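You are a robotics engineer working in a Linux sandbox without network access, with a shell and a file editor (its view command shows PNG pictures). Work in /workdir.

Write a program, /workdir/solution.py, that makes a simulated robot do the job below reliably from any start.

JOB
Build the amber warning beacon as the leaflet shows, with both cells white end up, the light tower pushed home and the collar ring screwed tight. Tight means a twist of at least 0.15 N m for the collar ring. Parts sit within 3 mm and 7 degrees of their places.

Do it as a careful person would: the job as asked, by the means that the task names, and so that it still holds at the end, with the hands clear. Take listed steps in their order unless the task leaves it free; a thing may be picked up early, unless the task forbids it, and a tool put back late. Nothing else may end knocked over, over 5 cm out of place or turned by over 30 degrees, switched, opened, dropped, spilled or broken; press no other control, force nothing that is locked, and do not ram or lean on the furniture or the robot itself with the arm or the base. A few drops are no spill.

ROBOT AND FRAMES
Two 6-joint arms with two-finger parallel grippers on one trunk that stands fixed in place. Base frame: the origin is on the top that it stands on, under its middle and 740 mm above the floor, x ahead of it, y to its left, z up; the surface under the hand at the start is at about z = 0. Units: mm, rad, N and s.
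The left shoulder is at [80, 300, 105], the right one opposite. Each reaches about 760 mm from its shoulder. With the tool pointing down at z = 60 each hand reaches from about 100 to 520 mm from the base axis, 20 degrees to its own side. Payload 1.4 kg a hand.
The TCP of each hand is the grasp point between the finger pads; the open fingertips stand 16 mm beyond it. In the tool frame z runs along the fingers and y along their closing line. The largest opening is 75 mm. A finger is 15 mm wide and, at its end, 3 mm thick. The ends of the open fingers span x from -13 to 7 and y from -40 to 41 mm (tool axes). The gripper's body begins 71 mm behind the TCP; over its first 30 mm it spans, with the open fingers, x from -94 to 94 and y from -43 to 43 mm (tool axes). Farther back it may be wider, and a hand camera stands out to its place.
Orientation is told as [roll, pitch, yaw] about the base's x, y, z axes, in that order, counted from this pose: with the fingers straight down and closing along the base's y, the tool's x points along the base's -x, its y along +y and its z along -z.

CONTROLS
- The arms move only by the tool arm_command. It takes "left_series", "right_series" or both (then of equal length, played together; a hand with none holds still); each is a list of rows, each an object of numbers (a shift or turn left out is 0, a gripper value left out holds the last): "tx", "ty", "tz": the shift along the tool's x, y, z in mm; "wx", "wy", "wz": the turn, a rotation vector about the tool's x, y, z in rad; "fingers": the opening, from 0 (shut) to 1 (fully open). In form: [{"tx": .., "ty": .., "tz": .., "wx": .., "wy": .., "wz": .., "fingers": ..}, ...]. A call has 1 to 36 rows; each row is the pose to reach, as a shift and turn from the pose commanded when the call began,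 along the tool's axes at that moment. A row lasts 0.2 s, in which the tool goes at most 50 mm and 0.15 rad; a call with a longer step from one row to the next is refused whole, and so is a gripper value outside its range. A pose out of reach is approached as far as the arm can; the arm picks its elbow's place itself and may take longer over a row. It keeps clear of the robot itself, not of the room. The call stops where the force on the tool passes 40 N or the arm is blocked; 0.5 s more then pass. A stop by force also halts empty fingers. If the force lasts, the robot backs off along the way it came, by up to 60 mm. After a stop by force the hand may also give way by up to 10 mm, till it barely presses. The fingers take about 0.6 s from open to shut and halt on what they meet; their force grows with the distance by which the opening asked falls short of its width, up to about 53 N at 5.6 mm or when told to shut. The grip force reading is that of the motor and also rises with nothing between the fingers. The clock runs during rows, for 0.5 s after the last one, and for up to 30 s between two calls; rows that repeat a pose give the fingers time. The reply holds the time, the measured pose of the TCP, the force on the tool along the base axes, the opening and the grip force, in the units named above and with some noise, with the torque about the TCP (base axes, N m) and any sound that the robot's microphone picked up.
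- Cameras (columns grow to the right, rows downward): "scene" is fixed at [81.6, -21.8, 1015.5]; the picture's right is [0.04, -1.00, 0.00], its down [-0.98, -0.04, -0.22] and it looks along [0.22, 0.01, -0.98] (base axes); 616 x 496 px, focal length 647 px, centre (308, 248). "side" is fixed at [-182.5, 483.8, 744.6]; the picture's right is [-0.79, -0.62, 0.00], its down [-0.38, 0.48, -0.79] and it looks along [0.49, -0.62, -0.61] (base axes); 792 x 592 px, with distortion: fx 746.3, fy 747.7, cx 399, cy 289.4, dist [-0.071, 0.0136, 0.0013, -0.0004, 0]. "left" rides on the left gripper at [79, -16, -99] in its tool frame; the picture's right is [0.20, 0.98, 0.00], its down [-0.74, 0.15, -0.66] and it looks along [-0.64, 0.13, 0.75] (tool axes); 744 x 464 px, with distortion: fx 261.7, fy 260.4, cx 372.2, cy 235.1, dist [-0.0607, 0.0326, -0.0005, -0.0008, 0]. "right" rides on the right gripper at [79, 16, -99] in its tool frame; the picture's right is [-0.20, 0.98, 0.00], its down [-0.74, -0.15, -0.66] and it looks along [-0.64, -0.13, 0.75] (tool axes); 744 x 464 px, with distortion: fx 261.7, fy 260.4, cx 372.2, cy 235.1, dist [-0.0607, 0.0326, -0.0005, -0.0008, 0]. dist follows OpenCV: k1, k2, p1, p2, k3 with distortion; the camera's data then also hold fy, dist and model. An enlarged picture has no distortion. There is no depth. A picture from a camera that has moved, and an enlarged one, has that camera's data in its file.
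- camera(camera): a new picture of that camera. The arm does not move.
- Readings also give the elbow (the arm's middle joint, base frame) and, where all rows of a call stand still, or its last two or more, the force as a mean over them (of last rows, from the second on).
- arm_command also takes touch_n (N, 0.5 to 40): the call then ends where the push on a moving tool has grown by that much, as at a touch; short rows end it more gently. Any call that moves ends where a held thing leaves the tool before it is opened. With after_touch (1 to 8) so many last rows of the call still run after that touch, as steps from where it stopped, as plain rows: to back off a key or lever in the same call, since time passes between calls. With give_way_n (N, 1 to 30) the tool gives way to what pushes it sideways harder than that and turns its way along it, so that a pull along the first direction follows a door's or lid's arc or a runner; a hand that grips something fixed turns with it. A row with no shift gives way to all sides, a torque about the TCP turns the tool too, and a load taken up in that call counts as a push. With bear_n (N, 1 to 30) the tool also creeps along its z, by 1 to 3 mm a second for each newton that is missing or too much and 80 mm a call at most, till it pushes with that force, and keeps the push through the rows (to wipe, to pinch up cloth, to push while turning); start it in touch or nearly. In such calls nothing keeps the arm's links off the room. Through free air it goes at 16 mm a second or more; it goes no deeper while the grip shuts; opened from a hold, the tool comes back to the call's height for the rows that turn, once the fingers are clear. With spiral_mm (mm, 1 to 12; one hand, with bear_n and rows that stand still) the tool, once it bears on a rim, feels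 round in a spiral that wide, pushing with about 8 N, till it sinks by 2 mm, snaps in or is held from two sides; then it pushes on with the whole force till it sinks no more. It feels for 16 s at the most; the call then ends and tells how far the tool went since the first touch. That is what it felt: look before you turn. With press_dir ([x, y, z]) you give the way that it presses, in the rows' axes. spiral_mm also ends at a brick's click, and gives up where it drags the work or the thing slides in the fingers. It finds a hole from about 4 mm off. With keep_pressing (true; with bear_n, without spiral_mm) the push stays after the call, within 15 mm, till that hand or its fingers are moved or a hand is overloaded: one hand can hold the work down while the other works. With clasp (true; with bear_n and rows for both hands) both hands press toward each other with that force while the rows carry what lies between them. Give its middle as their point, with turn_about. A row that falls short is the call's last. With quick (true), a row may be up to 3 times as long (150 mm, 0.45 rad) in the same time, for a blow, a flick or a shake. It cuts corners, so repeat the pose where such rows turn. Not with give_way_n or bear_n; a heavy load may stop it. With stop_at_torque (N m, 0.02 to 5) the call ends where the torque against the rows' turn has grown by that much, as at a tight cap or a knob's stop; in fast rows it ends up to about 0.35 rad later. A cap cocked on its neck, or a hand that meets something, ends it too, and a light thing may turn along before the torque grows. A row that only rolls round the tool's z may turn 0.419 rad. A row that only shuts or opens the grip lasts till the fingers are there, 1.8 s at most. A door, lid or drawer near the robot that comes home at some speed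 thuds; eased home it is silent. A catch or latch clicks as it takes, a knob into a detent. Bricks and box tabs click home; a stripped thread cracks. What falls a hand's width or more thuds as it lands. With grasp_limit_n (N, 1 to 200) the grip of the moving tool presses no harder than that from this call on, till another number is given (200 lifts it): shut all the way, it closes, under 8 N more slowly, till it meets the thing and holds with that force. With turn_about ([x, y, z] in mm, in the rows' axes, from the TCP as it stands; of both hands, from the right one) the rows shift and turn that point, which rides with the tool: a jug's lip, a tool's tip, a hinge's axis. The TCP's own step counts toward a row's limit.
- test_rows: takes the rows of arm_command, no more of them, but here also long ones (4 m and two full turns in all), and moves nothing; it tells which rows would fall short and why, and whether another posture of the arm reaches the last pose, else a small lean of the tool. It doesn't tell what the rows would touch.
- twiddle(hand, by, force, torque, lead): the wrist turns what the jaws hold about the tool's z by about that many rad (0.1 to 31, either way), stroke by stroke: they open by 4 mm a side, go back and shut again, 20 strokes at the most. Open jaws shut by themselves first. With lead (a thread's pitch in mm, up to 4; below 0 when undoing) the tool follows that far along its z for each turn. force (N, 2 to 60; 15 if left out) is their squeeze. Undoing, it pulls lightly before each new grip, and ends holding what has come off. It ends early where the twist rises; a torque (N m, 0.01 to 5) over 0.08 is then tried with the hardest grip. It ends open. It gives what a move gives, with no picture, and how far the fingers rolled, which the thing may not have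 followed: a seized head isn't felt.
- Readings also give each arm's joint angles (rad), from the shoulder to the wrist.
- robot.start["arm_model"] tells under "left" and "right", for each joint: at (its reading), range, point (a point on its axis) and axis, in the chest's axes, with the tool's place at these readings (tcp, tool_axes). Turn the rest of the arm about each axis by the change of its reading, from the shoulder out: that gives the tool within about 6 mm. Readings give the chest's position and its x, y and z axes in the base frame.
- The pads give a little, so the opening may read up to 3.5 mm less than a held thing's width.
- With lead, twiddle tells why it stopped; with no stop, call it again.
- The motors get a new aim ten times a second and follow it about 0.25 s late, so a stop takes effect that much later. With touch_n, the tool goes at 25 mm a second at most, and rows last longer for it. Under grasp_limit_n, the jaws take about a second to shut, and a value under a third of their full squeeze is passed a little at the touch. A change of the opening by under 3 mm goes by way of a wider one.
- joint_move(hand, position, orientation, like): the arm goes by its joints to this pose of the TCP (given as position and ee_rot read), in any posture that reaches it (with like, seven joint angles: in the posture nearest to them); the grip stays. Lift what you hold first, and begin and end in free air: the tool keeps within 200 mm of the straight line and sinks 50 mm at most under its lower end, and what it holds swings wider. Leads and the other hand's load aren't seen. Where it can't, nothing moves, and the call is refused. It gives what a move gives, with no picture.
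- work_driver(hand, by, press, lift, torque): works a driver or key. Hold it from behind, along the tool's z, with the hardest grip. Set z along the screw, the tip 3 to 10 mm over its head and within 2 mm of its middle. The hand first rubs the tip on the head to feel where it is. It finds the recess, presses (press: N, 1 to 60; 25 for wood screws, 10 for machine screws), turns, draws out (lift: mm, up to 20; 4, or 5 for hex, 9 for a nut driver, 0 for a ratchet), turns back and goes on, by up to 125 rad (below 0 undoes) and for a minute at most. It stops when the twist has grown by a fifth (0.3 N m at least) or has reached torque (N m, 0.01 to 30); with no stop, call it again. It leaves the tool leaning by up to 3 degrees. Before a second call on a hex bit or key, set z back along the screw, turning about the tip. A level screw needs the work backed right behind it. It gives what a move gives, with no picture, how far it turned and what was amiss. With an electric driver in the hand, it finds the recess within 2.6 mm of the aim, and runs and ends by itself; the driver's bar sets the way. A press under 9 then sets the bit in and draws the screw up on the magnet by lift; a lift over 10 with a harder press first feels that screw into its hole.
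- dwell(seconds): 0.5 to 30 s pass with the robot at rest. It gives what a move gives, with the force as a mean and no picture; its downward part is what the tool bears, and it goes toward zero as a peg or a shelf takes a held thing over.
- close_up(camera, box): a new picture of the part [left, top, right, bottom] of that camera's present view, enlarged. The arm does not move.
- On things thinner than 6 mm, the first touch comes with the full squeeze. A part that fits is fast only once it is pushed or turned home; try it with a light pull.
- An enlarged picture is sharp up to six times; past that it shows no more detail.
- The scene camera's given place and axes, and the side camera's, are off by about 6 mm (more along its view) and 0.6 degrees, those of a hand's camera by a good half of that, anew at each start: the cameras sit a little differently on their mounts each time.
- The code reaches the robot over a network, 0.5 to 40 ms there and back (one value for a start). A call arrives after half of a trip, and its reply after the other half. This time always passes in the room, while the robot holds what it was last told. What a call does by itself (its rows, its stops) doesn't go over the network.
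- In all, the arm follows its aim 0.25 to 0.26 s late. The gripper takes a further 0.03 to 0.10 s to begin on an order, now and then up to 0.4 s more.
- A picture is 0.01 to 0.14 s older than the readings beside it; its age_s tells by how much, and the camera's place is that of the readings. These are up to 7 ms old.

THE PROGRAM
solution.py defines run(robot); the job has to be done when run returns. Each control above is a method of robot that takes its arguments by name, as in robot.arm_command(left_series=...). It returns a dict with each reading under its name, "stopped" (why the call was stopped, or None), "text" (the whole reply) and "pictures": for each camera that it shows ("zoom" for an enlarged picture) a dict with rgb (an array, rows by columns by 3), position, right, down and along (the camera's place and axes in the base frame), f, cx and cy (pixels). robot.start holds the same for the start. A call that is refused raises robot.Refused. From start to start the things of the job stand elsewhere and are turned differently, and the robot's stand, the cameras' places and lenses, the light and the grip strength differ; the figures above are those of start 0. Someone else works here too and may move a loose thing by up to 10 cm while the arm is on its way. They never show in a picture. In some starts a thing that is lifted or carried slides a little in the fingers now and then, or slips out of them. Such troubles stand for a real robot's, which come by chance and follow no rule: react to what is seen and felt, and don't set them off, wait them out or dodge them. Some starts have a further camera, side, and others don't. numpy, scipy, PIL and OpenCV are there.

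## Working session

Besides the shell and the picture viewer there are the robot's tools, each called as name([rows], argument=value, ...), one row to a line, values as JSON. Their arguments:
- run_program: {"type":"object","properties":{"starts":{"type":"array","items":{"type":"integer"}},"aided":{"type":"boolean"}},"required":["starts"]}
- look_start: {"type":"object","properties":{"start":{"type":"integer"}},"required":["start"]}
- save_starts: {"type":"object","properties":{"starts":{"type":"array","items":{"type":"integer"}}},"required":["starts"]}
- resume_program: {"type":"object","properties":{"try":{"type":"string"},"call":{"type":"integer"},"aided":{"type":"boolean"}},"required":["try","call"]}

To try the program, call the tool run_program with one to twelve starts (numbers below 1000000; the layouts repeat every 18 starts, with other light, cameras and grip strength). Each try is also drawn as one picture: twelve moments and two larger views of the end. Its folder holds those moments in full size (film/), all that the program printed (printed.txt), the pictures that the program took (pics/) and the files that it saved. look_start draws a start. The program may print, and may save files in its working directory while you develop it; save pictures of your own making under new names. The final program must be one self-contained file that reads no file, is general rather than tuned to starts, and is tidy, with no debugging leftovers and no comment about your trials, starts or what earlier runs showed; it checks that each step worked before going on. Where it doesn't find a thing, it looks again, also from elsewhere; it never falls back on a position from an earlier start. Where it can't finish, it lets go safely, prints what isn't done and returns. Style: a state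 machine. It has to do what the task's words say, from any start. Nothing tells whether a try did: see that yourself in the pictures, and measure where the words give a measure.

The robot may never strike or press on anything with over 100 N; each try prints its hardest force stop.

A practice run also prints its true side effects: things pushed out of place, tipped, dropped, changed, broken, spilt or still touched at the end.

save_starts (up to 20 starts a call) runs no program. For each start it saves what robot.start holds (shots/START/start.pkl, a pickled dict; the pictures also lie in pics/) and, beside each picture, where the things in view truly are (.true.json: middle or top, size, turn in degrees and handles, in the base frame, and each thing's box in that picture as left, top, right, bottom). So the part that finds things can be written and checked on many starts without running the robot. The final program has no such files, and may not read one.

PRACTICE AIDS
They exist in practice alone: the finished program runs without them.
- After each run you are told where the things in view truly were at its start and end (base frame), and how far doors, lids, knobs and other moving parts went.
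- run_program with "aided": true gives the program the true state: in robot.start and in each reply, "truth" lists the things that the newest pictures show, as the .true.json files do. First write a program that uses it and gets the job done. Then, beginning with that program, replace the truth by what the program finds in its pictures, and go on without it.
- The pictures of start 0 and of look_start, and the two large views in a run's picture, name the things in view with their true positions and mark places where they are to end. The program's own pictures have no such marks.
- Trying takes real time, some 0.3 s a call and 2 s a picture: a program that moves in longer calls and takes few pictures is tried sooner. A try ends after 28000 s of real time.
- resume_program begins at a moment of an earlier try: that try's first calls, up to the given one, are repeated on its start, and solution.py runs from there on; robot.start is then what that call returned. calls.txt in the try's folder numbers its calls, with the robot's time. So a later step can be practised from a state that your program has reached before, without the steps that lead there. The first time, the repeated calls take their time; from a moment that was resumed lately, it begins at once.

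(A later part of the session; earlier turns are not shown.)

```bash
cd /workdir && cat src/50_plan.py && cat src/45_survey.py
```

```text
# ---------------------------------------------------------------- choosing grasps and places

class Handling:
    """How a kind of part is taken and put in: its width, the height of the fingertips above its foot (`lying`: along
    it), how much wider the fingers open to take it and to leave it, and their force. On the way down it is lined up
    at the heights `stops` above its seat, it could catch on a rim at `entry`, and it is let go at one of `releases`."""

    def __init__(self, width, tips, spare, clear, force, stops=(), entry=None, releases=(0,), lying=None):
        self.width, self.tips, self.spare, self.clear, self.force = width, tips, spare, clear, force
        self.stops, self.entry, self.releases, self.lying = stops, entry, releases, lying


HANDLING = {
    "base": Handling(54.6, 22.0, 20, 20, 25),
    "cell": Handling(15.0, 18.0, 16, 4.5, 20, (26, 18), NECK_TOP - WELL_FLOOR, (3, 7, 10), lying=19.5),
    "board": Handling(12.0, 4.6, 16, 5, 20, (20, 11), POST_TIP - POST_SHOULDER),
    "tower": Handling(13.0, 14.0, 16, 5, 30, (22, 12.5), None, (3,), lying=10.5),
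    "seal": Handling(4.4, 1.3, 14, 3.2, 15, (64, 30), None, (22, 28)),
    "lens": Handling(44.0, 22.0, 20, 12, 15, (62, 24, 7), 3.3, lying=42.0),
    "collar": Handling(58.5, 8.0, 16, 13, 20, (72, 44, 14), 10, (1,)),
}
PINCH_WIDTH, PINCH_DEPTH, PINCH_LIFT, SLAB_SPOT = 49.7, 6.3, 20.0, np.array([80.0, 0, HOLDER_TOP])
TIP_EDGE, TIP_HALF = np.array([1.15, 0, FINGERTIP]), 5.85
YAWS, SKEWS, HOVER = np.arange(24) * 15 * DEG, np.array([0, -13, 13, -26, 26]) * DEG, 25.0


class Grasp:
    """The pose of the tool in a part's frame, at the `approach` and (`local`) once the closing fingers have turned
    the part by `skew`. Grasps of one `family` lead to the same choice of poses at the seat."""

    def __init__(self, part, tip, yaw, pitch, width, cost, family, skew=0.0):
        turn = rot(UP * yaw) @ rot([0, pitch, 0]) @ TOOL_DOWN
        tool = frame(tip + UP * TIP_HALF * abs(np.sin(pitch)) - turn @ TIP_EDGE, turn)
        self.local, self.width, self.family = inverse(part.pose) @ tool, width, family
        self.approach = inverse(part.pose) @ upright(tip, skew) @ frame(-tip) @ tool
        self.cost = cost + 12 * max(abs(self.local[2, 1]) - 0.05, 0) + 5 * abs(skew)
        handling = HANDLING[part.kind]
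        self.opening = min(width + (handling.clear if part.parent else handling.spare) + 26 * abs(skew), FULL_OPENING)
        self.rise = max(part.points[:, 2].max() - tip[2], 0) + 14


def grasps(part, final=False):
    """The ways of taking a part as it is or, if `final`, for putting it on its seat. The seal ring is taken by its
    wall; round its boss there is no room for that, and it is pinched from outside."""
    handling, pose, skews = HANDLING[part.kind], part.pose, [0.0] if part.parent else SKEWS
    if part.lying:
        footward = np.arctan2(-pose[1, 2], -pose[0, 2])
        tip = apply(pose, UP * handling.lying) * [1, 1, 0] + UP * max(pose[2, 3] - 5.0, 1.8)
        return [Grasp(part, tip, footward + back * np.pi, pitch * DEG, handling.width,
                      abs(pitch - (35 if back else -35)) / 30 + 3 * back, (back, pitch), skew)
                for skew in skews for back in (0, 1) for pitch in (-35, -30, -24, -18, -12, -6, 0, 12, 24, 30, 35)]
    tip, pitches = pose[:3, 3] + UP * handling.tips, (0, -12, -24, -35, 15)
    if part.on_boss and not final:
        tip[2] = max(pose[2, 3] - PINCH_DEPTH, HOLDER_TOP + 1.3)
        return [Grasp(part, tip, yaw, pitch * DEG, PINCH_WIDTH, abs(pitch) / 25, (yaw, pitch)) for yaw in YAWS for pitch in pitches]
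    if part.kind == "seal":
        return [Grasp(part, apply(pose @ upright(0 * UP, yaw), [0, side * SEAL_WALL, handling.tips]), yaw_of(pose) + yaw,
                      pitch * DEG, handling.width, abs(pitch) / 15, (side, pitch))
                for yaw in YAWS for side in (-1, 1) for pitch in pitches]
    if part.kind in ("board", "tower"):
        widths = (12.0, 17.0) if part.kind == "board" else (13.0, 13.0)
        return [Grasp(part, tip, yaw_of(pose) + k * np.pi / 2, pitch * DEG, widths[k % 2], abs(pitch) / 25, (k, pitch), skew)
                for skew in skews for k in range(4) for pitch in pitches]
    return [Grasp(part, tip, yaw_of(pose) + yaw, pitch * DEG, handling.width, abs(pitch) / 25,
                  (yaw, pitch) if part.shape.period else pitch) for yaw in YAWS for pitch in pitches]


class Plan:
    """An arm takes a part by `grasp` and puts it at `seat` on the base, or else down at `spot` on the table."""

    def __init__(self, arm, grasp, seat=None, release=0.0, spot=None):
        self.arm, self.grasp, self.seat, self.release, self.spot = arm, grasp, seat, release, spot


class Planner:
    def __init__(self, world):
        self.world, self.arms, self.base = world, world.arms, world.base

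    def strain(self, arm, tool, opening, gap, load=None, skip=()):
        """How awkward a pose of the tool is; infinite where it is out of reach or nearer than `gap` to anything.
        Postures near those in which something went wrong count as more awkward."""
        q = arm.joints_for(tool, 3 * DEG)
        if q is None or lowest(self.world.hand(arm, q, opening)) < 1.2:
            return np.inf
        room = self.world.room(arm, q, opening, load, skip)
        if room < gap:
            return np.inf
        return (2 * max(0, 1 - arm.slack(q) / (20 * DEG)) ** 2 + 2 * max(0, 1 - room / (4 * gap)) ** 2
                + 0.15 * abs(q[5]) + 0.15 * abs(q[4])
                + sum(np.exp(-norm(q - failed) ** 2 / 0.1) for other, failed in self.world.shunned if other is arm))

    def pick_cost(self, arm, part, tool, grasp):
        """The fingertips may come close to what the part rests on, be that the base or the holder."""
        gap, skip = 0.5 if part.parent else 3.0, [part]
        if part.kind == "seal" and (part.on_boss or self.strain(arm, tool, grasp.opening, 0.5, skip=skip) < np.inf):
            skip.append(self.world.holder)
        cost = grasp.cost + self.strain(arm, tool, grasp.opening, gap, skip=skip)
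        if cost < np.inf:
            cost += 0.3 * self.strain(arm, shifted(tool, UP * grasp.rise), grasp.opening, 1.5 * gap, skip=skip)
        return cost

    def seats(self, part):
        """Where a part may go, in the base's frame."""
        fitted = [other for other in self.world.parts if other.fitted]
        if part.kind == "cell":
            taken = [other.local[0, 3] for other in fitted if other.kind == "cell"]
            places = [(x, 0, WELL_FLOOR) for x in (-WELL_X, WELL_X) if all(abs(x - other) > 5 for other in taken)]
        else:
            places = [(0, 0, SEAT_HEIGHTS[part.kind])]
        return [upright(place, yaw) for place in places for yaw in ((0, np.pi) if part.shape.period else YAWS)]

    def best_seat(self, arm, part, local, width, enough=0.0, gap=1.0):
        """The cost, seat and height of release that suit a part held with the tool at `local`."""
        handling, best = HANDLING[part.kind], (np.inf, None, None)
        opening = min(width + handling.clear, FULL_OPENING)
        for seat, (rank, release) in itertools.product(self.seats(part), enumerate(handling.releases)):
            tool = self.base.pose @ seat @ local
            cost = 0.5 * rank
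            if cost < best[0]:
                cost += self.strain(arm, shifted(tool, UP * release), opening, gap, skip=[part])
            if cost < best[0]:
                cost += 0.3 * self.strain(arm, shifted(tool, UP * handling.stops[0]), opening, 2 * gap, skip=[part])
            if cost < best[0]:
                best = cost, seat, release
            if best[0] < enough:
                break
        return best

    def picks(self, part, arms):
        """The best way of taking a part for each arm and family of grasps, as (cost, arm, grasp), best first."""
        best = {}
        for arm, grasp in itertools.product(arms, grasps(part)):
            cost = self.pick_cost(arm, part, part.pose @ grasp.approach, grasp) + arm.handicap
            if cost < best.get((arm, grasp.family), [np.inf])[0]:
                best[arm, grasp.family] = cost, arm, grasp
        return sorted(best.values(), key=first)

    def direct(self, part):
        """The best plan that takes a part from where it is to its seat, if there is one."""
        best = np.inf, None
        for cost, arm, grasp in self.picks(part, self.arms):
            if cost < best[0]:
                more, seat, release = self.best_seat(arm, part, grasp.local, grasp.width)
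                if cost + more < best[0]:
                    best = cost + more, Plan(arm, grasp, seat, release)
        return best

    def spots(self, part, ideal):
        """Free places on the table, those nearest to `ideal` first."""
        reach = np.linalg.norm(part.points[:, :2] - part.pose[:2, 3], axis=1).max()
        places = np.array([(x, y, 2.0) for x in range(130, 421, 15) for y in range(-480, 121, 15)], float)
        for thing in self.world.fixtures + self.world.obstacles + self.world.parts:
            if not carried_by(thing, [part]):
                places = places[thing.shape.distance(apply(inverse(thing.pose), places)) > reach + thing.margin + 20]
        return places[np.argsort(np.linalg.norm(places[:, :2] - ideal[:2], axis=1))] * [1, 1, 0]

    def moved(self, part, place, turn):
        """The pose of a part when it is turned and set down at another place on the table."""
        height = part.pose[2, 3] if part.lying else 0.0
        return frame(place + UP * height, rot(UP * turn) @ part.pose[:3, :3])

    def finals(self, part, within=0.0):
        """The grasps by which a part can be put on its seat, as (cost, arm, grasp): the best, and all within so much."""
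        options = [(grasp.cost + arm.handicap, arm, grasp) for arm, grasp in itertools.product(self.arms, grasps(part, True))]
        seat_costs, found, best = {}, [], np.inf
        for cost, arm, grasp in sorted(options, key=first):
            if cost > best + within:
                break
            if (arm, grasp.family) not in seat_costs:
                seat_costs[arm, grasp.family] = self.best_seat(arm, part, grasp.local, grasp.width, enough=0.5)[0]
            found.append((cost + seat_costs[arm, grasp.family], arm, grasp))
            best = min(best, found[-1][0])
        return sorted((item for item in found if item[0] < min(best + within + 1e-6, np.inf)), key=first)

    def carry(self, part, picks, pose, limit):
        """The best of these picks by which a part can also be set down at `pose`, as a plan."""
        costs = [(cost + self.pick_cost(arm, part, pose @ grasp.local, grasp) - grasp.cost, arm, grasp)
                 for cost, arm, grasp in picks]
        cost, arm, grasp = min(costs, key=first, default=(np.inf, None, None))
        return Plan(arm, grasp, spot=pose) if cost < np.inf and cost < picks[0][0] + limit else None

    def staged(self, part):
        """A plan that sets a part down where and how it can be taken straight to its seat, if there is one."""
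        finals, picks = self.finals(part, 0.3), self.picks(part, self.arms)[:4]
        finals = finals[::max(1, len(finals) // 6)]
        for limit in (0.8, 2.0, 6.0) if finals and picks else ():
            foot = finals[0][1].foot
            ideal = foot + unit((part.pose[:3, 3] - foot) * [1, 1, 0]) * 310
            for place, turn in itertools.product(self.spots(part, ideal)[:120:4], sorted(wrapped(YAWS), key=abs)):
                pose = self.moved(part, place, turn)
                if any(self.pick_cost(arm, part, pose @ grasp.local, grasp) < grasp.cost + limit for _, arm, grasp in finals):
                    plan = self.carry(part, picks, pose, limit)
                    if plan:
                        return plan
        return None

    def unseating(self, part):
        """A plan that takes the seal ring from its boss straight across to the holder's slab, or else to the table."""
        holder, picks = self.world.holder, self.picks(part, self.arms)[:30]
        slab = [] if holder.lost else [apply(holder.pose, SLAB_SPOT)]
        for limit, place in itertools.product((2.5, 6.0), slab + list(self.spots(part, part.middle)[:40:4])):
            shift = place + UP * (PINCH_DEPTH + 2.7) - part.pose[:3, 3]
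            way = [share * shift * [1, 1, 0] + UP * PINCH_LIFT for share in (0.25, 0.5, 0.75, 1)] + [shift]
            for cost, arm, grasp in picks:
                tools = (shifted(part.pose @ grasp.local, step) for step in way)
                if all(cost + self.strain(arm, tool, grasp.opening, 3, skip=[part, holder]) < picks[0][0] + limit for tool in tools):
                    return Plan(arm, grasp, spot=shifted(part.pose, shift))
        return None

    def aside(self, arm, part):
        """A free place at which the held part can be laid down, or else be let go as it is, close to the table."""
        spots = self.spots(part, arm.foot + unit((part.middle - arm.foot) * [1, 1, 0]) * 300)[:160:8]
        as_held, opening = shifted(part.pose, -UP * part.points[:, 2].min()), min(arm.opening + 12, FULL_OPENING)
        postures = [posture for posture in POSTURES[part.kind] if posture[2, 3] < 10] + [as_held]
        for posture, drop, place, yaw in itertools.product(postures, (0, 4, 10), spots, YAWS):
            spot = shifted(posed(part.shape, posture, place, yaw), UP * drop)
            if all(self.strain(arm, shifted(spot, UP * height) @ inverse(part.local), opening, 3, skip=[part]) < 2
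                   for height in (0, HOVER)):
                return spot
        raise Setback(f"no place to lay the {part.kind} down")

    def astride(self, yaw, tips, base=None):
        """The tool pointing down along the beacon's axis, with the fingertips at this height."""
        turn, base = rot(UP * yaw) @ TOOL_DOWN, self.base.pose if base is None else base
        return frame(apply(base, UP * tips) - turn @ TIP_EDGE, turn)

    def outward(self, arm):
        return float(np.arctan2(*(self.base.pose[:3, 3] - arm.foot)[1::-1]))

    def free_yaws(self, arm):
        """The longest run of yaws, in clockwise order, through which the hand can turn astride the beacon."""
        yaws = self.outward(arm) + np.arange(120, -121, -6) * DEG
        runs = itertools.groupby(yaws, lambda yaw: self.strain(arm, self.astride(yaw, 45), 72, 8, skip=[self.base]) < np.inf)
        return max((list(run) for free, run in runs if free), key=len, default=[])

    def stroke(self, arm):
        yaws = self.free_yaws(arm)
        if len(yaws) < 12:
            raise Setback("no room to turn the hand about the beacon")
        return yaws

    def hemmed_in(self, part):
        """Whether there is no easy way to take a part."""
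        return all(self.pick_cost(arm, part, part.pose @ grasp.approach, grasp) > grasp.cost + 2.5
                   for arm, grasp in itertools.product(self.arms, grasps(part)))

    def site_cost(self, pose, parts, limit=np.inf):
        """How awkward it is to fit these parts with the base at this pose."""
        base, mark = self.base, self.base.mark
        base.mark = Landmark(pose, NUDGED)
        strokes = len(self.free_yaws(self.arms[0]))
        total = 4 * max(0, 1 - strokes / 34) if strokes > 15 else np.inf
        for part in sorted(parts, key=lambda part: not part.lying):
            if total < limit:
                total += min(map(first, self.finals(part)), default=np.inf) + 8 * self.hemmed_in(part)
        base.mark = mark
        return total

    def site(self, parts):
        """A plan that sets the base where these parts are easier to fit; None if it stands well enough."""
        base, picks = self.base, self.picks(self.base, self.arms)
        best = self.site_cost(base.pose, parts) - 1.2, None
        if not picks or best[0] < 0.4 * len(parts) - 1.2:
            return None
        foot, here = self.arms[0].foot, base.pose[:3, 3] * [1, 1, 0]
        ideal = foot + unit((here - foot) * [1, 1, 0]) * 285
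        for place, side in itertools.product([here, *self.spots(base, ideal)[:240:6]], (-30 * DEG, 30 * DEG)):
            turn = wrapped(np.arctan2(*(place - foot)[1::-1]) + side - yaw_of(base.pose), np.pi)
            pose, effort = self.moved(base, place, turn), norm(place - here) / 300
            cost = effort + self.site_cost(pose, parts, best[0] - effort)
            plan = self.carry(base, picks[:12], pose, 2.0) if cost < best[0] else None
            if plan:
                best = cost, plan
        return best[1]

    def viewpoints(self, arm, part, yaws=(0, -0.7, 0.7, -1.4, 1.4)):
        """Poses of the tool from which the hand's camera sees a part well, the best first."""
        target = part.middle + UP * self.world.top(part)
        outward = np.arctan2(*(target - arm.foot)[1::-1])
        for gap, yaw, pitch in itertools.product((40, 60, 85), yaws, (0, -18, -35, -50)):
            turn = rot(UP * (outward + yaw)) @ rot([0, pitch * DEG, 0]) @ TOOL_DOWN
            tool = frame(target - turn @ [12, 0, FINGERTIP + gap], turn)
            if self.strain(arm, tool, FULL_OPENING, 12) < 3:
                yield tool


# ---------------------------------------------------------------- finding things on the table

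TILE_SCALE, TILE_BORDER, PATCH = 1.8, 45.0, 48.0
SURE, LIKELY = 0.33, 0.14
LOOKOUTS = ((50, 260), (0, 170), (95, 190), (-35, 190))
# Large things are sought first, so that less of the table is left to search for the small ones.
SEARCH_ORDER = {"seal": 25, "base": 30, "collar": 29, "lens": 25, "board": 18, "cell": 9, "tower": 11}
POLE = np.array([(-0.12 * z, 0, z, 50 if z < 120 else 30) for z in range(0, 500, 25)])
WORK_AREA = (GRID[..., 0] > 0) & (GRID[..., 0] < 580) & (GRID[..., 1] < 400)


def surfaces(view):
    """Marks the pixels that show the green mat, and those that show something pale. The brightest things in a
    fixed camera's view are white, which tells its colour cast."""
    logs = np.log(cv2.GaussianBlur(view.rgb, (0, 0), 0.7) + 4)
    darkest = logs.min(-1)
    logs -= np.median(logs[darkest >= np.percentile(darkest, 96)], 0)
    green, blue, light = logs @ [-0.75, 1, -0.25], logs @ [0, -1, 1], logs.mean(-1)
    likely = (green >= np.percentile(green, 88)) & (light >= np.percentile(light, 15))
    green, light = green / np.median(green[likely]), light - np.median(light[likely])
    mat = (green > 0.5) & (light > -0.8) & (blue < 0.15)
    return mat, ~mat & (light > -0.5) & (green > -0.3) & (np.ptp(logs, axis=-1) < 0.25)


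def shadow_of(view, spheres):
    """Marks the pixels that these spheres cover."""
    image = np.zeros(view.size[::-1], np.uint8)
    for centre, radius in zip(spheres[:, :3], spheres[:, 3]):
        if apply(inverse(view.pose), centre)[2] > 2 * radius:
            cv2.circle(image, view.project(centre).astype(int).tolist(), int(radius * view.scale(centre)) + 1, 1, -1)
    return image > 0


def on_grid(view, mask):
    """A mask of pixels as it falls on the table's grid."""
    pixels = view.project(GRID)
    return (view.read(mask.astype(np.float32), pixels) > 0.5) & view.holds(pixels, 1)


def block(*sides):
    return np.ones([int(side / CELL) | 1 for side in sides], bool)


def covered_by(view, part, spare):
    """Marks the cells that a part covers in a view, with `spare` mm around them."""
    image = np.zeros(view.size[::-1], np.uint8)
    points = np.vstack([part.points, part.points * [1, 1, 0]])
    cv2.fillConvexPoly(image, cv2.convexHull(view.project(points).astype(np.int32)), 1)
    return ndimage.binary_dilation(on_grid(view, image), block(2 * spare, 2 * spare))


def patches(marked):
    """The middles of the squares of the work area in which cells are marked."""
    marked = ndimage.binary_fill_holes(ndimage.binary_opening(marked, np.ones((2, 2)))) & WORK_AREA
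    squares = np.unique(np.floor(GRID[marked] / PATCH), axis=0)
    return (squares + [0.5, 0.5, 0]) * PATCH


def tiles(view, places):
    """Boxes in a view whose enlarged pictures show all of these places, each with the places that it serves."""
    pixels, scales = view.project(places + 15 * UP), np.array([view.scale(place) for place in places])
    waiting = view.holds(pixels) & (scales > TILE_SCALE / 6)
    while waiting.any():
        scale = np.median(scales[waiting])
        size, border = view.size * np.clip(scale / TILE_SCALE, 1 / 5.9, 1), TILE_BORDER * scale
        corners = np.array(list(itertools.product(*pixels[waiting].T))) - border
        offsets = pixels - corners[:, None]
        served = ((offsets > border - 1) & (offsets < np.maximum(size - border, border + 1))).all(-1) & waiting
        served = served[served.sum(1).argmax()]
        corner = np.clip((pixels[served].min(0) + pixels[served].max(0) - size) / 2, 0, view.size - size)
        yield [*corner, *(corner + size)], places[served]
        waiting &= ~served


def posed(shape, posture, place, yaw):
    """The pose of a thing that rests in a posture with its middle over a place."""
    return upright(place, yaw) @ shifted(posture, -middle_of(shape, posture))


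def detect(view, shape, posture, places, radius, step=30 * DEG):
    """The best fits of a thing in one posture within `radius` of these places, as (merit, pose)."""
    period = 2 * np.pi if tilt_of(posture) > 1 else shape.period
    yaws, spread, found = np.arange(0, max(period, step / 2), step), ROUGH * [0.3, 0.3, 3, 1, 1, 0.2], []
    for place in places:
        tries = [peak for yaw in yaws for peak in search(view, shape, posed(shape, posture, place, yaw), radius, 2.0)]
        found += sorted(tries, key=first, reverse=True)[:3]
    for score, pose in sorted(found, key=first, reverse=True)[:10]:
        if score > 0.25:
            result = fit(view, shape, fit(view, shape, pose, spread, 2.5).pose, spread, 1.2)
            yield result.quality * search(view, shape, result.pose, 0, 1.1)[0][0], levelled(pose, result.pose)


def levelled(resting, seen):
    """A resting pose, shifted and turned on the level to where a thing was seen."""
    return nudged(resting, twist_to(resting, seen) * [1, 1, 0, 0, 0, 1])


class Chart:
    """What the fixed cameras have shown of each cell of the table: bare mat, something pale, or anything else."""

    def __init__(self, arms):
        self.arms = arms
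        self.bare, self.pale, self.seen, self.explained = np.zeros((4, *GRID.shape[:2]), bool)

    def enter(self, view):
        """Enters a camera's whole view; gives the cells that the robot does not hide in it, and the bare ones."""
        feet = [[*arm.foot[:2], z, 50] for arm in self.arms for z in (30, 70, 110)]
        robot = np.vstack([POLE, feet, *(arm.outline(arm.joints) + [0, 0, 0, 16] for arm in self.arms)])
        clear = on_grid(view, ~shadow_of(view, robot))
        for arm in self.arms:
            clear &= FOOT_PLATE.distance(GRID - arm.foot * [1, 1, 0]) > 16
        bare, pale = (on_grid(view, mask) & clear for mask in surfaces(view))
        self.bare, self.pale, self.seen = self.bare | bare, self.pale | pale, self.seen | clear
        return clear, bare

    def beyond(self):
        """Marks the cells behind the line along which the mat ends in pale paper or wall."""
        x, y = GRID[:, 0, 0], GRID[0, :, 1]
        bare = ndimage.binary_opening(self.bare, block(8, 8))

        def share(mask, start, length):
            return np.mean([np.roll(mask, -k, 0) for k in range(int(start / CELL), int((start + length) / CELL))], 0)

        ends = (share(bare, -12, 12) > 0.6) & (share(bare, 0, 90) == 0) & (share(self.pale, 0, 20) > 0.3)
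        ends &= ((x > 300) & (x < x[-1] - 90))[:, None]
        known = ends.any(0) | bare[x > x[-1] - 110].any(0)
        known &= ndimage.uniform_filter1d(known.astype(float), 15) > 0.4
        if not known.any():
            return GRID[..., 0] > np.max(x[bare.any(1)], initial=400)
        limits = np.where(ends.any(0), x[ends.argmax(0)], x[-1] - 90)[known]
        limits = ndimage.median_filter(limits, 41, mode="nearest")
        sides = np.clip(np.searchsorted(y[known], y) + [[-1], [0]], 0, len(limits) - 1)
        return GRID[..., 0] >= ndimage.minimum_filter1d(limits[sides].min(0), 7)

    def wall(self):
        """How far to the right the mat is seen to reach."""
        bare = ndimage.binary_opening(self.bare & (GRID[..., 0] < 480), block(20, 20))
        return np.percentile(GRID[0, bare.argmax(1)[bare.any(1)], 1], 25) if bare.any() else -440.0

    def clutter(self):
        """Marks the cells that are covered by something other than the things of the job."""
        return ndimage.binary_opening(self.seen & ~self.bare & ~self.explained & self.table(), block(12, 12))

    def table(self):
        return ~self.beyond() & (GRID[..., 1] > self.wall() + 20) & (GRID[..., 0] > 0)


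class Survey:
    """Finds things anywhere on the table, and charts what else is there."""

    def __init__(self, link, world):
        self.link, self.world, self.chart = link, world, Chart(world.arms)
        self.cameras = [camera for camera in ("scene", "side") if camera in link.reply["pictures"]]
        self.refuted, self.finds, self.views = [], [], []

    def locate(self):
        """Looks for the lost things with the arm in one posture after another, until all are found. The first
        round uses the camera overhead, the second one the others."""
        arm, self.finds, self.views = self.world.arms[0], [], []
        open_cells = WORK_AREA.copy()
        for number, lookout in enumerate([None, *LOOKOUTS, *LOOKOUTS]):
            if lookout and not self.go(arm, arm.lookout(*lookout)):
                continue
            late = number > len(LOOKOUTS)
            for camera in self.cameras:
                wide = View(self.link.camera(camera))
                clear, bare = self.chart.enter(wide)
                self.views.append(wide)
                if camera == "scene":
                    open_cells &= ~bare
                if (camera == "scene") != late:
                    self.scan(camera, wide, clear & ~bare, thorough=late)
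            if late:
                self.scan(arm.side, View(self.link.camera(arm.side), arm.camera), open_cells, thorough=True)
            self.fence()
            if number and not self.lost():
                return
        self.assign(LIKELY)
        self.fence()

    def lost(self):
        return [part for part in self.world.parts if part.lost and part is not self.world.holder]

    def known(self):
        return [part for part in self.world.parts if not part.lost and not carried_by(part, self.lost())]

    def go(self, arm, q):
        load = arm.held and (arm.held.shape, arm.held.local)
        if self.world.room(arm, q, arm.opening, load) < 10:
            return False
        self.world.travel(arm, q)
        return True

    def scan(self, camera, wide, marked, thorough):
        """Searches the marked cells in enlarged pictures of one camera."""
        marked = marked & self.chart.table()

        def unexplained():
            known = [part for part in self.known() if not thorough and part is not self.world.holder]
            return patches(marked & ~np.any([covered_by(wide, part, 6) for part in known] or [False], 0))

        if not self.lost():
            return
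        zooms = [(View(self.link.close_up(camera, box), wide.pose), places) for box, places in tiles(wide, unexplained())]
        for kind in SEARCH_ORDER:
            for posture in POSTURES[kind][:None if thorough else 2]:
                if any(part.kind == kind for part in self.lost()):
                    left, shape = unexplained().tolist(), self.world.figure(self.world.part(kind))
                    for view, places in zooms:
                        places = [place for place in places if place.tolist() in left]
                        self.finds += [(merit, kind, pose, view)
                                       for merit, pose in detect(view, shape, posture, places, 0.72 * PATCH)]
                    self.assign(SURE)

    def assign(self, least):
        """Takes the best finds for the lost things, unless something else is known to be there."""
        for merit, kind, pose, view in sorted(self.finds, key=first, reverse=True):
            part, place = next((part for part in self.lost() if part.kind == kind), None), middle_of(SHAPES[kind], pose)
            taken = [(other.middle, max(SEARCH_ORDER[kind], SEARCH_ORDER[other.kind]) + 14 * (other.kind == kind))
                     for other in self.world.parts if other.mark and not other.lost and other is not self.world.holder]
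            taken += [(spot, 20) for refuted_kind, spot in self.refuted if refuted_kind == kind]
            if part and merit >= least and all(norm(place - spot) > gap for spot, gap in taken):
                part.rest(pose, ROUGH)

    def find_holder(self, seal):
        """Finds the holder under the seal ring, with the camera of the hand that is over it."""
        arm, holder = min(self.world.arms, key=lambda arm: norm(arm.pose[:3, 3] - seal.middle)), self.world.holder
        view = View(self.link.camera(arm.side), arm.camera, [arm.fingers, (seal.shape, seal.pose)])
        merit, pose = max(detect(view, holder.shape, frame(), [seal.middle], 6, 3 * DEG), key=first, default=(0, None))
        if merit > SURE:
            holder.rest(pose, ROUGH * [1, 1, 1, 1, 1, 0.04])
            self.fence()

    def fence(self):
        """Tells the world what to keep away from: the leaflets, the wall, and other things on the table."""
        for view, part in itertools.product(self.views, self.known()):
            self.chart.explained |= covered_by(view, part, 14)
        self.world.obstacles = [Obstacle([Relief(self.chart.beyond(), 270, 22 * DEG)], margin=8),
                                Obstacle([Box((-900, -2000, 0), (1500, self.chart.wall(), 1500))], margin=15),
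                                Obstacle([Relief(self.chart.clutter(), 75 if self.lost() else 50)], margin=4)]
```

```bash
cd /workdir && awk -F'[][ ]' '$2>=158 && $2<=215' runs/042_start158/log.txt | grep -v STATE | cut -c1-180
```

```text
[158 246s] look base q 0.77 n 196 moved [ 0.07 -1.17  0.36] [-0.1 -0.1 -0.6] sd [2.3 2.3 1.5] -> [204.4 -60.8   0.4] yaw -151.8 tilt 0.1
[158 246s] look board q 0.87 n 144 moved [-0.04  0.54 -0.26] [-0.   0.3  1. ] sd [1. 1. 2.] -> [204.3 -60.2  66.1] yaw -150.9 tilt 0.3
[158 246s] == FETCH tower
[158 246s] DIRECT tower
[158 246s] direct => (inf, None) cpu 0.5
[158 246s] STAGED tower
[158 246s] staged => ('left', [0, -35], 'skew 0', 0.0, '[265.  -15.    6.7] yaw -122.6 tilt 90.0') cpu 0.5
[158 246s] CALIBRATE left tower
[159 250s]    arm r 13  F [0.8, -0.3, -0.6] T [0.01, 0.0, 0.02] w 74.6 0.1  
[160 258s]    arm l 30  F [0.6, -1.4, 1.8] T [0.08, 0.11, 0.03] w 74.9 0.0  
[160 258s] FIND_FINGERS
[161 258s] find_fingers => (2, '[ 0.99  3.4  -0.87] [-0.   0.1  0.1]') cpu 0.1
[162 258s] look tower q 0.98 n 147 moved [-12.83 -25.34  10.41] [-3.5 -0.3 -1.1] sd [18.8 16.9 14.3] -> [ 196.9 -163.8   17.1] yaw 113.0 tilt 91.3
[163 265s]    arm l 28  F [-0.5, -0.6, 0.8] T [0.0, 0.01, 0.03] w 74.9 0.1  
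[163 265s] FIND_FINGERS
[164 265s] find_fingers => (3, '[ 0.96  3.33 -0.82] [-0.   0.1  0.1]') cpu 0.1
[165 265s] look tower q 0.91 n 146 moved [-1.22  1.16 -0.38] [ 1.6 -0.   0.2] sd [3.5 4.3 2.8] -> [ 208.3 -137.6    6.3] yaw 119.0 tilt 89.2
[166 270s]    arm l 17  F [0.8, -2.3, 0.3] T [0.03, 0.0, 0.0] w 74.9 0.0  
[166 270s] FIND_FINGERS
[167 270s] find_fingers => (4, '[ 1.01  3.37 -0.81] [-0.   0.   0.1]') cpu 0.1
[168 270s] look tower q 0.94 n 151 moved [ 1.62  0.52 -0.  ] [ 0.4 -0.4  0.4] sd [1.6 1.9 1.7] -> [ 211.2 -138.4    6.7] yaw 118.3 tilt 89.5
[168 270s] == FETCH tower
[168 270s] DIRECT tower
[168 270s] direct => (inf, None) cpu 0.7
[168 270s] STAGED tower
[168 270s] staged => ('left', [0, -35], 'skew 0', 0.0, '[265.  -15.    6.7] yaw -121.9 tilt 90.0') cpu 0.8
[168 270s] PICK left tower 
[169 277s]    arm l 21  F [0.7, -1.0, -0.8] T [0.03, 0.04, 0.02] w 29.5 0.0  
[170 277s] look tower q 0.00 n 0 moved [0. 0. 0.] [0. 0. 0.] sd [2. 2. 2.] -> [ 209.7 -138.9    6.7] yaw 118.1 tilt 90.0
[171 277s] look tower q 0.00 n 0 moved [0. 0. 0.] [  0.   0. -24.] sd [5.4 5.4 2.2] -> [ 209.7 -138.9    6.7] yaw 94.1 tilt 90.0
[171 277s] !! SETBACK fetch the tower is not where it was expected | must_see:1797 < surround:1836 < pick:1848 < g:2455
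[171 277s] == RECOVER tower
[171 277s] == MEASURE tower
[171 277s] INSPECT tower
[172 285s]    arm l 34  F [0.5, 0.9, 0.8] T [-0.01, -0.03, -0.01] w 29.5 0.1  
[173 289s]    arm r 17  F [0.6, 0.1, -0.4] T [0.0, 0.03, -0.01] w 74.6 0.1  
[174 289s] look tower q 0.95 n 94 moved [-0.52  0.26  0.46] [0.  0.  0.2] sd [12.2 12.1  1.5] -> [ 209.2 -138.7    7.1] yaw 118.3 tilt 90.0
[174 289s] look tower q 0.87 n 74 moved [20.2  11.33  0.58] [ -0.1  -0.1 179.9] sd [12.2 12.1  1.5] -> [ 229.9 -127.6    7.2] yaw 27.9 tilt 90.1
[174 289s] == FETCH tower
[174 289s] DIRECT tower
[174 289s] direct => (inf, None) cpu 0.6
[174 289s] STAGED tower
[174 289s] staged => ('left', [0, -18], 'skew 0', 0.0, '[265.  -15.    6.7] yaw -121.7 tilt 90.0') cpu 0.7
[174 289s] PICK left tower 
[175 297s]    arm r 16  F [0.2, -0.5, 0.7] T [-0.04, 0.02, 0.01] w 74.6 0.0  
[176 305s]    arm l 36  F [1.0, -2.0, 1.5] T [0.01, 0.01, -0.01] w 29.5 0.1  
[177 307s]    arm l 5  F [0.2, -0.3, 0.3] T [-0.01, -0.05, 0.01] w 29.5 0.1  
[178 307s] look tower q 0.95 n 79 moved [ 1.21 -2.39 -0.77] [-0.7  0.6 -0.2] sd [2.2 2.4 1.7] -> [ 210.7 -140.8    5.9] yaw 117.7 tilt 90.9
[179 308s]    arm l 1  F [-1.5, 2.7, -0.3] T [0.0, 0.01, 0.0] w 29.5 0.1  
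[180 309s]    arm l 2  F [0.2, -0.2, 0.9] T [0.06, -0.01, 0.02] w 29.5 0.1  
[181 309s] look tower q 0.89 n 47 moved [-0.17 -0.56 -1.5 ] [ 0.2 -0.3 -0.1] sd [1.7 1.7 1.6] -> [ 209.9 -139.3    5.1] yaw 118.4 tilt 89.7
[182 310s]    arm l 3  F [-0.8, 1.2, 1.4] T [-0.05, -0.03, 0.01] w 29.5 0.1  
[183 311s]    arm l 1  F [-1.4, 1.5, 0.4] T [-0.05, -0.03, -0.01] w 29.5 0.0  
[184 312s]    arm l 1  F [-1.0, 2.2, 0.0] T [-0.02, -0.02, 0.01] w 29.5 0.0  
[185 312s]    arm l 1  F [0.0, 0.5, 0.3] T [0.04, 0.0, 0.02] w 29.5 0.0  
[186 313s]    arm l 1  F [0.0, 1.8, -0.2] T [-0.04, 0.06, -0.01] w 29.5 0.1  
[187 313s] look tower q 0.36 n 14 moved [-1.59 -1.17 -0.17] [-0.1 -0.  -0.1] sd [1.6 1.6 1.6] -> [ 208.6 -139.8    6.4] yaw 118.3 tilt 90.0
[188 313s] look tower q 0.41 n 14 moved [ 3.2  -7.97  0.06] [0.1 0.1 5. ] sd [5.3 5.2 1.9] -> [ 213.4 -146.6    6.6] yaw 123.6 tilt 90.0
[188 313s] !! SETBACK fetch the tower is not where it was expected | must_see:1797 < surround:1842 < pick:1848 < g:2455
[188 313s] == RECOVER tower
[189 315s]    arm l 3  F [-1.0, 2.6, 0.0] T [-0.01, 0.02, 0.0] w 29.5 0.1  
[189 315s] == MEASURE tower
[189 315s] INSPECT tower
[190 323s]    arm l 35  F [-0.5, -1.3, -1.3] T [0.01, -0.02, 0.03] w 29.5 0.0  
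[191 327s]    arm r 17  F [-0.3, 1.2, 1.4] T [0.0, -0.02, -0.01] w 74.6 0.1  
[192 327s] look tower q 0.95 n 94 moved [-0.62 -0.48  0.37] [ 0.   0.  -0.1] sd [12.2 12.1  1.5] -> [ 209.6 -139.2    7. ] yaw 118.3 tilt 90.0
[192 327s] look tower q 0.88 n 75 moved [20.18 10.67  0.38] [ -0.1  -0.2 179.5] sd [12.2 12.1  1.5] -> [ 230.4 -128.     7. ] yaw 27.9 tilt 90.1
[192 327s] == FETCH tower
[192 327s] DIRECT tower
[192 327s] direct => (inf, None) cpu 0.7
[192 327s] STAGED tower
[192 327s] staged => ('left', [0, -35], 'skew 0', 0.0, '[265.  -15.    6.7] yaw -121.7 tilt 90.0') cpu 0.6
[192 327s] PICK left tower 
[193 335s]    arm r 17  F [0.3, -0.9, 0.3] T [-0.02, -0.03, -0.02] w 74.6 0.1  
[194 343s]    arm l 34  F [-1.7, 3.0, -0.3] T [0.03, -0.03, -0.02] w 29.5 0.0  
[195 343s] look tower q 0.00 n 0 moved [0. 0. 0.] [0. 0. 0.] sd [2.  1.9 1.8] -> [ 209.8 -139.     6.7] yaw 118.3 tilt 90.0
[196 343s] look tower q 0.00 n 0 moved [0. 0. 0.] [ -0.   0. -24.] sd [5.4 5.4 2.1] -> [ 209.8 -139.     6.7] yaw 94.3 tilt 90.0
[196 343s] !! SETBACK fetch the tower is not where it was expected | must_see:1797 < surround:1836 < pick:1848 < g:2455
[196 343s] == RECOVER tower
[197 344s]    arm l 1  F [1.0, 1.0, -0.8] T [0.02, 0.0, -0.01] w 29.5 0.1  
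[197 344s] == MEASURE tower
[197 344s] INSPECT tower
[198 352s]    arm l 34  F [0.4, 0.5, 0.3] T [-0.04, 0.0, 0.0] w 29.5 0.1  
[199 356s]    arm r 17  F [0.5, 0.5, 0.4] T [-0.03, 0.01, 0.0] w 74.6 0.0  
[200 356s] look tower q 0.95 n 94 moved [-0.09  0.17  0.57] [0.  0.  0.1] sd [12.2 12.1  1.5] -> [ 209.7 -138.8    7.2] yaw 118.4 tilt 90.0
[200 356s] look tower q 0.86 n 73 moved [20.63 11.31  0.66] [ -0.1  -0.2 179.8] sd [12.2 12.1  1.5] -> [ 230.4 -127.7    7.3] yaw 28.0 tilt 90.1
[200 356s] == FETCH tower
[200 356s] DIRECT tower
[200 356s] direct => (inf, None) cpu 0.6
[200 356s] STAGED tower
[200 356s] staged => ('left', [0, -35], 'skew 13', 0.0, '[265.  -15.    6.7] yaw -121.6 tilt 90.0') cpu 0.8
[200 356s] PICK left tower 
[201 364s]    arm r 17  F [0.4, 0.4, -0.3] T [-0.01, 0.0, 0.0] w 74.6 0.1  
[202 372s]    arm l 34  F [-0.2, -1.6, 0.3] T [0.04, 0.03, 0.01] w 34.6 0.1  
[203 372s] look tower q 0.69 n 77 moved [-0.37  0.37 -0.78] [-0.5  0.2 -0.2] sd [2.  2.  1.8] -> [ 209.6 -138.2    5.9] yaw 117.9 tilt 90.4
[204 373s]    arm l 1  F [1.1, -2.6, -0.2] T [0.04, -0.02, 0.02] w 34.6 0.1  
[205 374s]    arm l 1  F [-1.4, 0.2, -0.8] T [0.01, 0.01, -0.01] w 34.6 0.1  
[206 374s]    arm l 1  F [-0.4, -0.1, -0.1] T [-0.02, 0.0, 0.0] w 34.6 0.0  
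[207 375s]    arm l 2  F [-0.1, 0.9, 0.3] T [0.01, -0.02, 0.01] w 34.6 0.1  
[208 375s] look tower q 0.63 n 58 moved [ 1.37  1.21 -0.7 ] [ 0.3 -0.   0.1] sd [1.7 1.8 1.6] -> [ 211.4 -137.2    5.9] yaw 118.7 tilt 89.8
[209 377s]    arm l 4  F [-2.0, 0.7, 0.3] T [-0.01, 0.0, 0.0] w 34.6 0.0  
[210 378s]    arm l 2  F [-0.5, 0.9, 0.6] T [0.0, 0.01, -0.03] w 34.6 0.0  
[211 379s]    arm l 1  F [-1.6, 1.9, -0.4] T [-0.02, 0.06, -0.03] w 34.6 0.0  
[212 379s]    arm l 1  F [-1.3, 1.7, 0.1] T [-0.02, 0.02, 0.01] w 34.6 0.1  
[213 380s]    arm l 1  F [0.0, -1.7, -1.0] T [-0.01, 0.0, -0.01] w 34.6 0.0  
[214 381s]    arm l 1  F [1.4, -2.6, 0.9] T [0.02, 0.04, -0.03] w 34.6 0.1  
[215 381s] look tower q 0.70 n 78 moved [-0.67  0.25  0.02] [-0.   0.2 -0.1] sd [1.7 1.7 1.5] -> [ 209.5 -138.     6.6] yaw 118.4 tilt 90.2
```

```bash
cd /workdir && ls runs/042_start158/my | awk -F_ '$1>=160 && $1<=215' | tr '\n' ' '; cat mont.py; sed -n 1,200p src/12_parts.py
```

```text
162_tower.jpg 165_tower.jpg 168_tower.jpg 170_tower.jpg 171_tower.jpg 174_tower.jpg 178_tower.jpg 181_tower.jpg 187_tower.jpg 188_tower.jpg 192_tower.jpg 195_tower.jpg 196_tower.jpg 200_tower.jpg 203_tower.jpg 208_tower.jpg 215_tower.jpg import sys
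from PIL import Image, ImageDraw
def mont(files,out,cols=2,w=None):
    ims=[Image.open(f).convert('RGB') for f in files]
    if w: ims=[i.resize((w,int(i.height*w/i.width)),Image.LANCZOS) for i in ims]
    W=max(i.width for i in ims); H=max(i.height for i in ims)
    rows=(len(ims)+cols-1)//cols
    M=Image.new('RGB',(W*cols,H*rows))
    for k,i in enumerate(ims):
        ImageDraw.Draw(i).text((4,4),'/'.join(files[k].split('/')[-3:]).replace('/pics',''),fill=(255,255,0))
        M.paste(i,((k%cols)*W,(k//cols)*H))
    M.save(out)
if __name__=='__main__':
    out=sys.argv[1]; cols=int(sys.argv[2]); w=int(sys.argv[3]) or None
    mont(sys.argv[4:],out,cols,w)
# ---------------------------------------------------------------- the parts, each in its own frame (z up, 0 at its foot)

WELL_X, WELL_FLOOR, NECK_TOP = 9.2, 38.5, 53.3
POST_Y, POST_SHOULDER, POST_TIP = 14.4, 65.5, 74.0
SEAL_HEIGHT, SEAL_WALL, HOLDER_TOP = 3.5, 22.7, 16.0
SOCKET_TOP, TOWER_HALF, TOWER_HEIGHT, BLADE_LENGTH = 11.6, 6.3, 23.6, 8.1
SEAT_HEIGHTS = {"cell": WELL_FLOOR, "board": 66.0, "tower": 66.0 + SOCKET_TOP, "seal": 46.0, "lens": 50.0, "collar": 41.5}


def base_shape():
    edges = [Rim(29.75, 0, "dark", "up", "near"), Rim(29.75, 7.65, "dark", "in", "far"),
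             Flank((29.75, 0), (29.75, 7.65), "dark"), Rim(27.2, 7.65, "yellow", "up", "near"),
             Flank((27.3, 15), (27.3, 32), "yellow"), Rim(24.65, 33, "yellow", "out", "near"),
             Flank((24.9, 38), (24.9, 43), "dark"), Rim(24.8, 44, "dark", "in", "far"),
             Rim(20.05, NECK_TOP, "dark", "in", "far"), Rim(20.05, NECK_TOP, "faint", "down", "near")]
    solids = [Tube(29.75, 0, 7.65), Tube(27.2, 0, 32.7), Tube(24.65, 0, 44), Tube(20.05, 0, NECK_TOP - 0.8)]
    for k in (-1, 1):
        well, post = (k * WELL_X, 0), (0, k * POST_Y)
        edges += [Rim(8.5, NECK_TOP, "faint", "in", "near", well, steep=False),
                  Rim(8.15, NECK_TOP - 0.8, "faint", "in", "far", well, steep=False),
                  Rim(8.1, NECK_TOP, "light", "in", "near", well, steep=True),
                  Flank((2.65, NECK_TOP), (2.65, POST_SHOULDER), "faint", post),
                  Flank((1.66, POST_SHOULDER), (1.66, 70.8), "dark", post),
                  Flank((1.66, 70.8), (0.4, POST_TIP), "dark", post)]
        solids += [Tube(2.65, 0, POST_SHOULDER, at=post), Tube(1.66, 0, 71, at=post), Tube(0.9, 0, POST_TIP, at=post)]
    return Shape(edges, solids, np.pi)


def cell_shape():
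    return Shape([Rim(7.5, 0, "blue", "up", "near"), Flank((7.5, 0), (7.5, 18.1), "blue"),
                  Rim(7.75, 18.1, "blue", "down", "near"), Flank((7.75, 18.1), (7.75, 25.5), "white"),
                  Rim(7.55, 25.5, "white", "in", "far"), Rim(4.32, 25.5, "dark"), Rim(3.03, 26.6, "dark", "out"),
                  Rim(7.5, 0, "blue", "in", "far")],
                 [Tube(7.5, 0, 25.5), Tube(2.9, 0, 26.6)])


def board_shape():
    socket = (-8.48, -6.0, 1.3), (8.48, 6.0, SOCKET_TOP)
    edges = [Rim(18.55, 1.3, "white", "in", "far"), Rim(18.55, -0.2, "white", "up", "near")] + box_outline(*socket, "dark")
    for y in (-POST_Y, POST_Y):
        edges += [Rim(3.25, 1.3, "yellow", at=(0, y)), Rim(2.3, 1.3, "yellow", "out", at=(0, y))]
    return Shape(edges, [Tube(18.55, -0.3, 1.4), Box(*socket)], np.pi)


def tower_shape():
    """The foot of the tower is that of its white body; the blades reach below it."""
    body = (-TOWER_HALF, -TOWER_HALF, 0), (TOWER_HALF, TOWER_HALF, TOWER_HEIGHT)
    edges = box_outline(*body, "white")
    for quarter, z in itertools.product(range(4), (4.4, 11.8, 19.2)):
        turn = rot(UP * quarter * np.pi / 2)
        lamp = [(TOWER_HALF + 0.35, 2.57 * a, z + 2.57 * b) for a, b in ((-1, -1), (1, -1), (1, 1), (-1, 1))]
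        edges += outline(lamp @ turn.T, "yellow", turn[:, 0])
    for x in (-3.35, 3.35):
        edges += [Line((x + k * 1.52, 0, 0), (x + k * 1.52, 0, 2 - BLADE_LENGTH), "yellow", (-k, 0, 0)) for k in (-1, 1)]
        edges += [Line((x - 0.4, 0, -BLADE_LENGTH), (x + 0.4, 0, -BLADE_LENGTH), "yellow", UP)]
    return Shape(edges, [Box(*body)], np.pi)


def seal_shape():
    return Shape([Rim(24.65, 0, "red", "up", "near"), Rim(24.5, SEAL_HEIGHT, "red", "in", "far"),
                  Rim(20.6, SEAL_HEIGHT, "red", "out", "near"), Rim(20.9, SEAL_HEIGHT, "light", "out", "far")],
                 [Tube(24.65, 0, SEAL_HEIGHT, 20.6)])


def lens_shape():
    return Shape([Rim(24.6, 0, "amber", "up", "near"), Flank((22.2, 14), (21.25, 52), "amber"),
                  Rim(19.6, 58.7, "amber", "in", "far")],
                 [Tube(24.8, 0, 2.5), Tube(21.2, 0, 55), Tube(19.3, 0, 58.2), Tube(12, 0, 62)])


def collar_shape():
    return Shape([Rim(29.45, 0, "dark", "up", "near"), Flank((29.25, 2), (29.25, 17.5), "dark"),
                  Rim(28.25, 19.5, "dark", "in", "far"), Rim(23.05, 19.5, "dark", "out", "near"),
                  Rim(25.8, 0, "dark", "up", "far")],
                 [Tube(29.2, 0, 17, 26.0), Tube(28.2, 17, 19.5, 23.05)])


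def holder_shape():
    """The pink slab on whose boss the seal ring comes; the boss is at its origin."""
    slab = (-34, -36, 3), (110, 36, HOLDER_TOP)
    pockets = [Rim(8.1, HOLDER_TOP, "dark", at=(55.9, y)) for y in (-18, 18)]
    return Shape(box_outline(*slab, "red") + pockets, [Box((-36, -38, 0), (112, 38, 3)), Box(*slab), Tube(19.5, 0, 29.5)], 2 * np.pi)


def on_side(radius, roll=0.0):
    return frame(UP * radius, rot([np.pi / 2, 0, 0]) @ rot(UP * roll))


SHAPES = {"base": base_shape(), "cell": cell_shape(), "board": board_shape(), "tower": tower_shape(),
          "seal": seal_shape(), "lens": lens_shape(), "collar": collar_shape(), "holder": holder_shape()}
# The ways in which each thing may rest on the table.
POSTURES = {kind: [frame()] for kind in SHAPES}
POSTURES["cell"].append(on_side(7.5))
POSTURES["seal"] = [frame(UP * z) for z in (25, 0, HOLDER_TOP)]
POSTURES["tower"] = [on_side(6.65), on_side(6.65, np.pi / 2)]
```

```bash
cd /workdir && d=runs/042_start158/my; python mont.py pics/m1.png 3 480 $d/170_tower.jpg $d/171_tower.jpg $d/178_tower.jpg $d/181_tower.jpg $d/187_tower.jpg $d/203_tower.jpg $d/208_tower.jpg $d/215_tower.jpg $d/195_tower.jpg
```

```text
(no output)
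```

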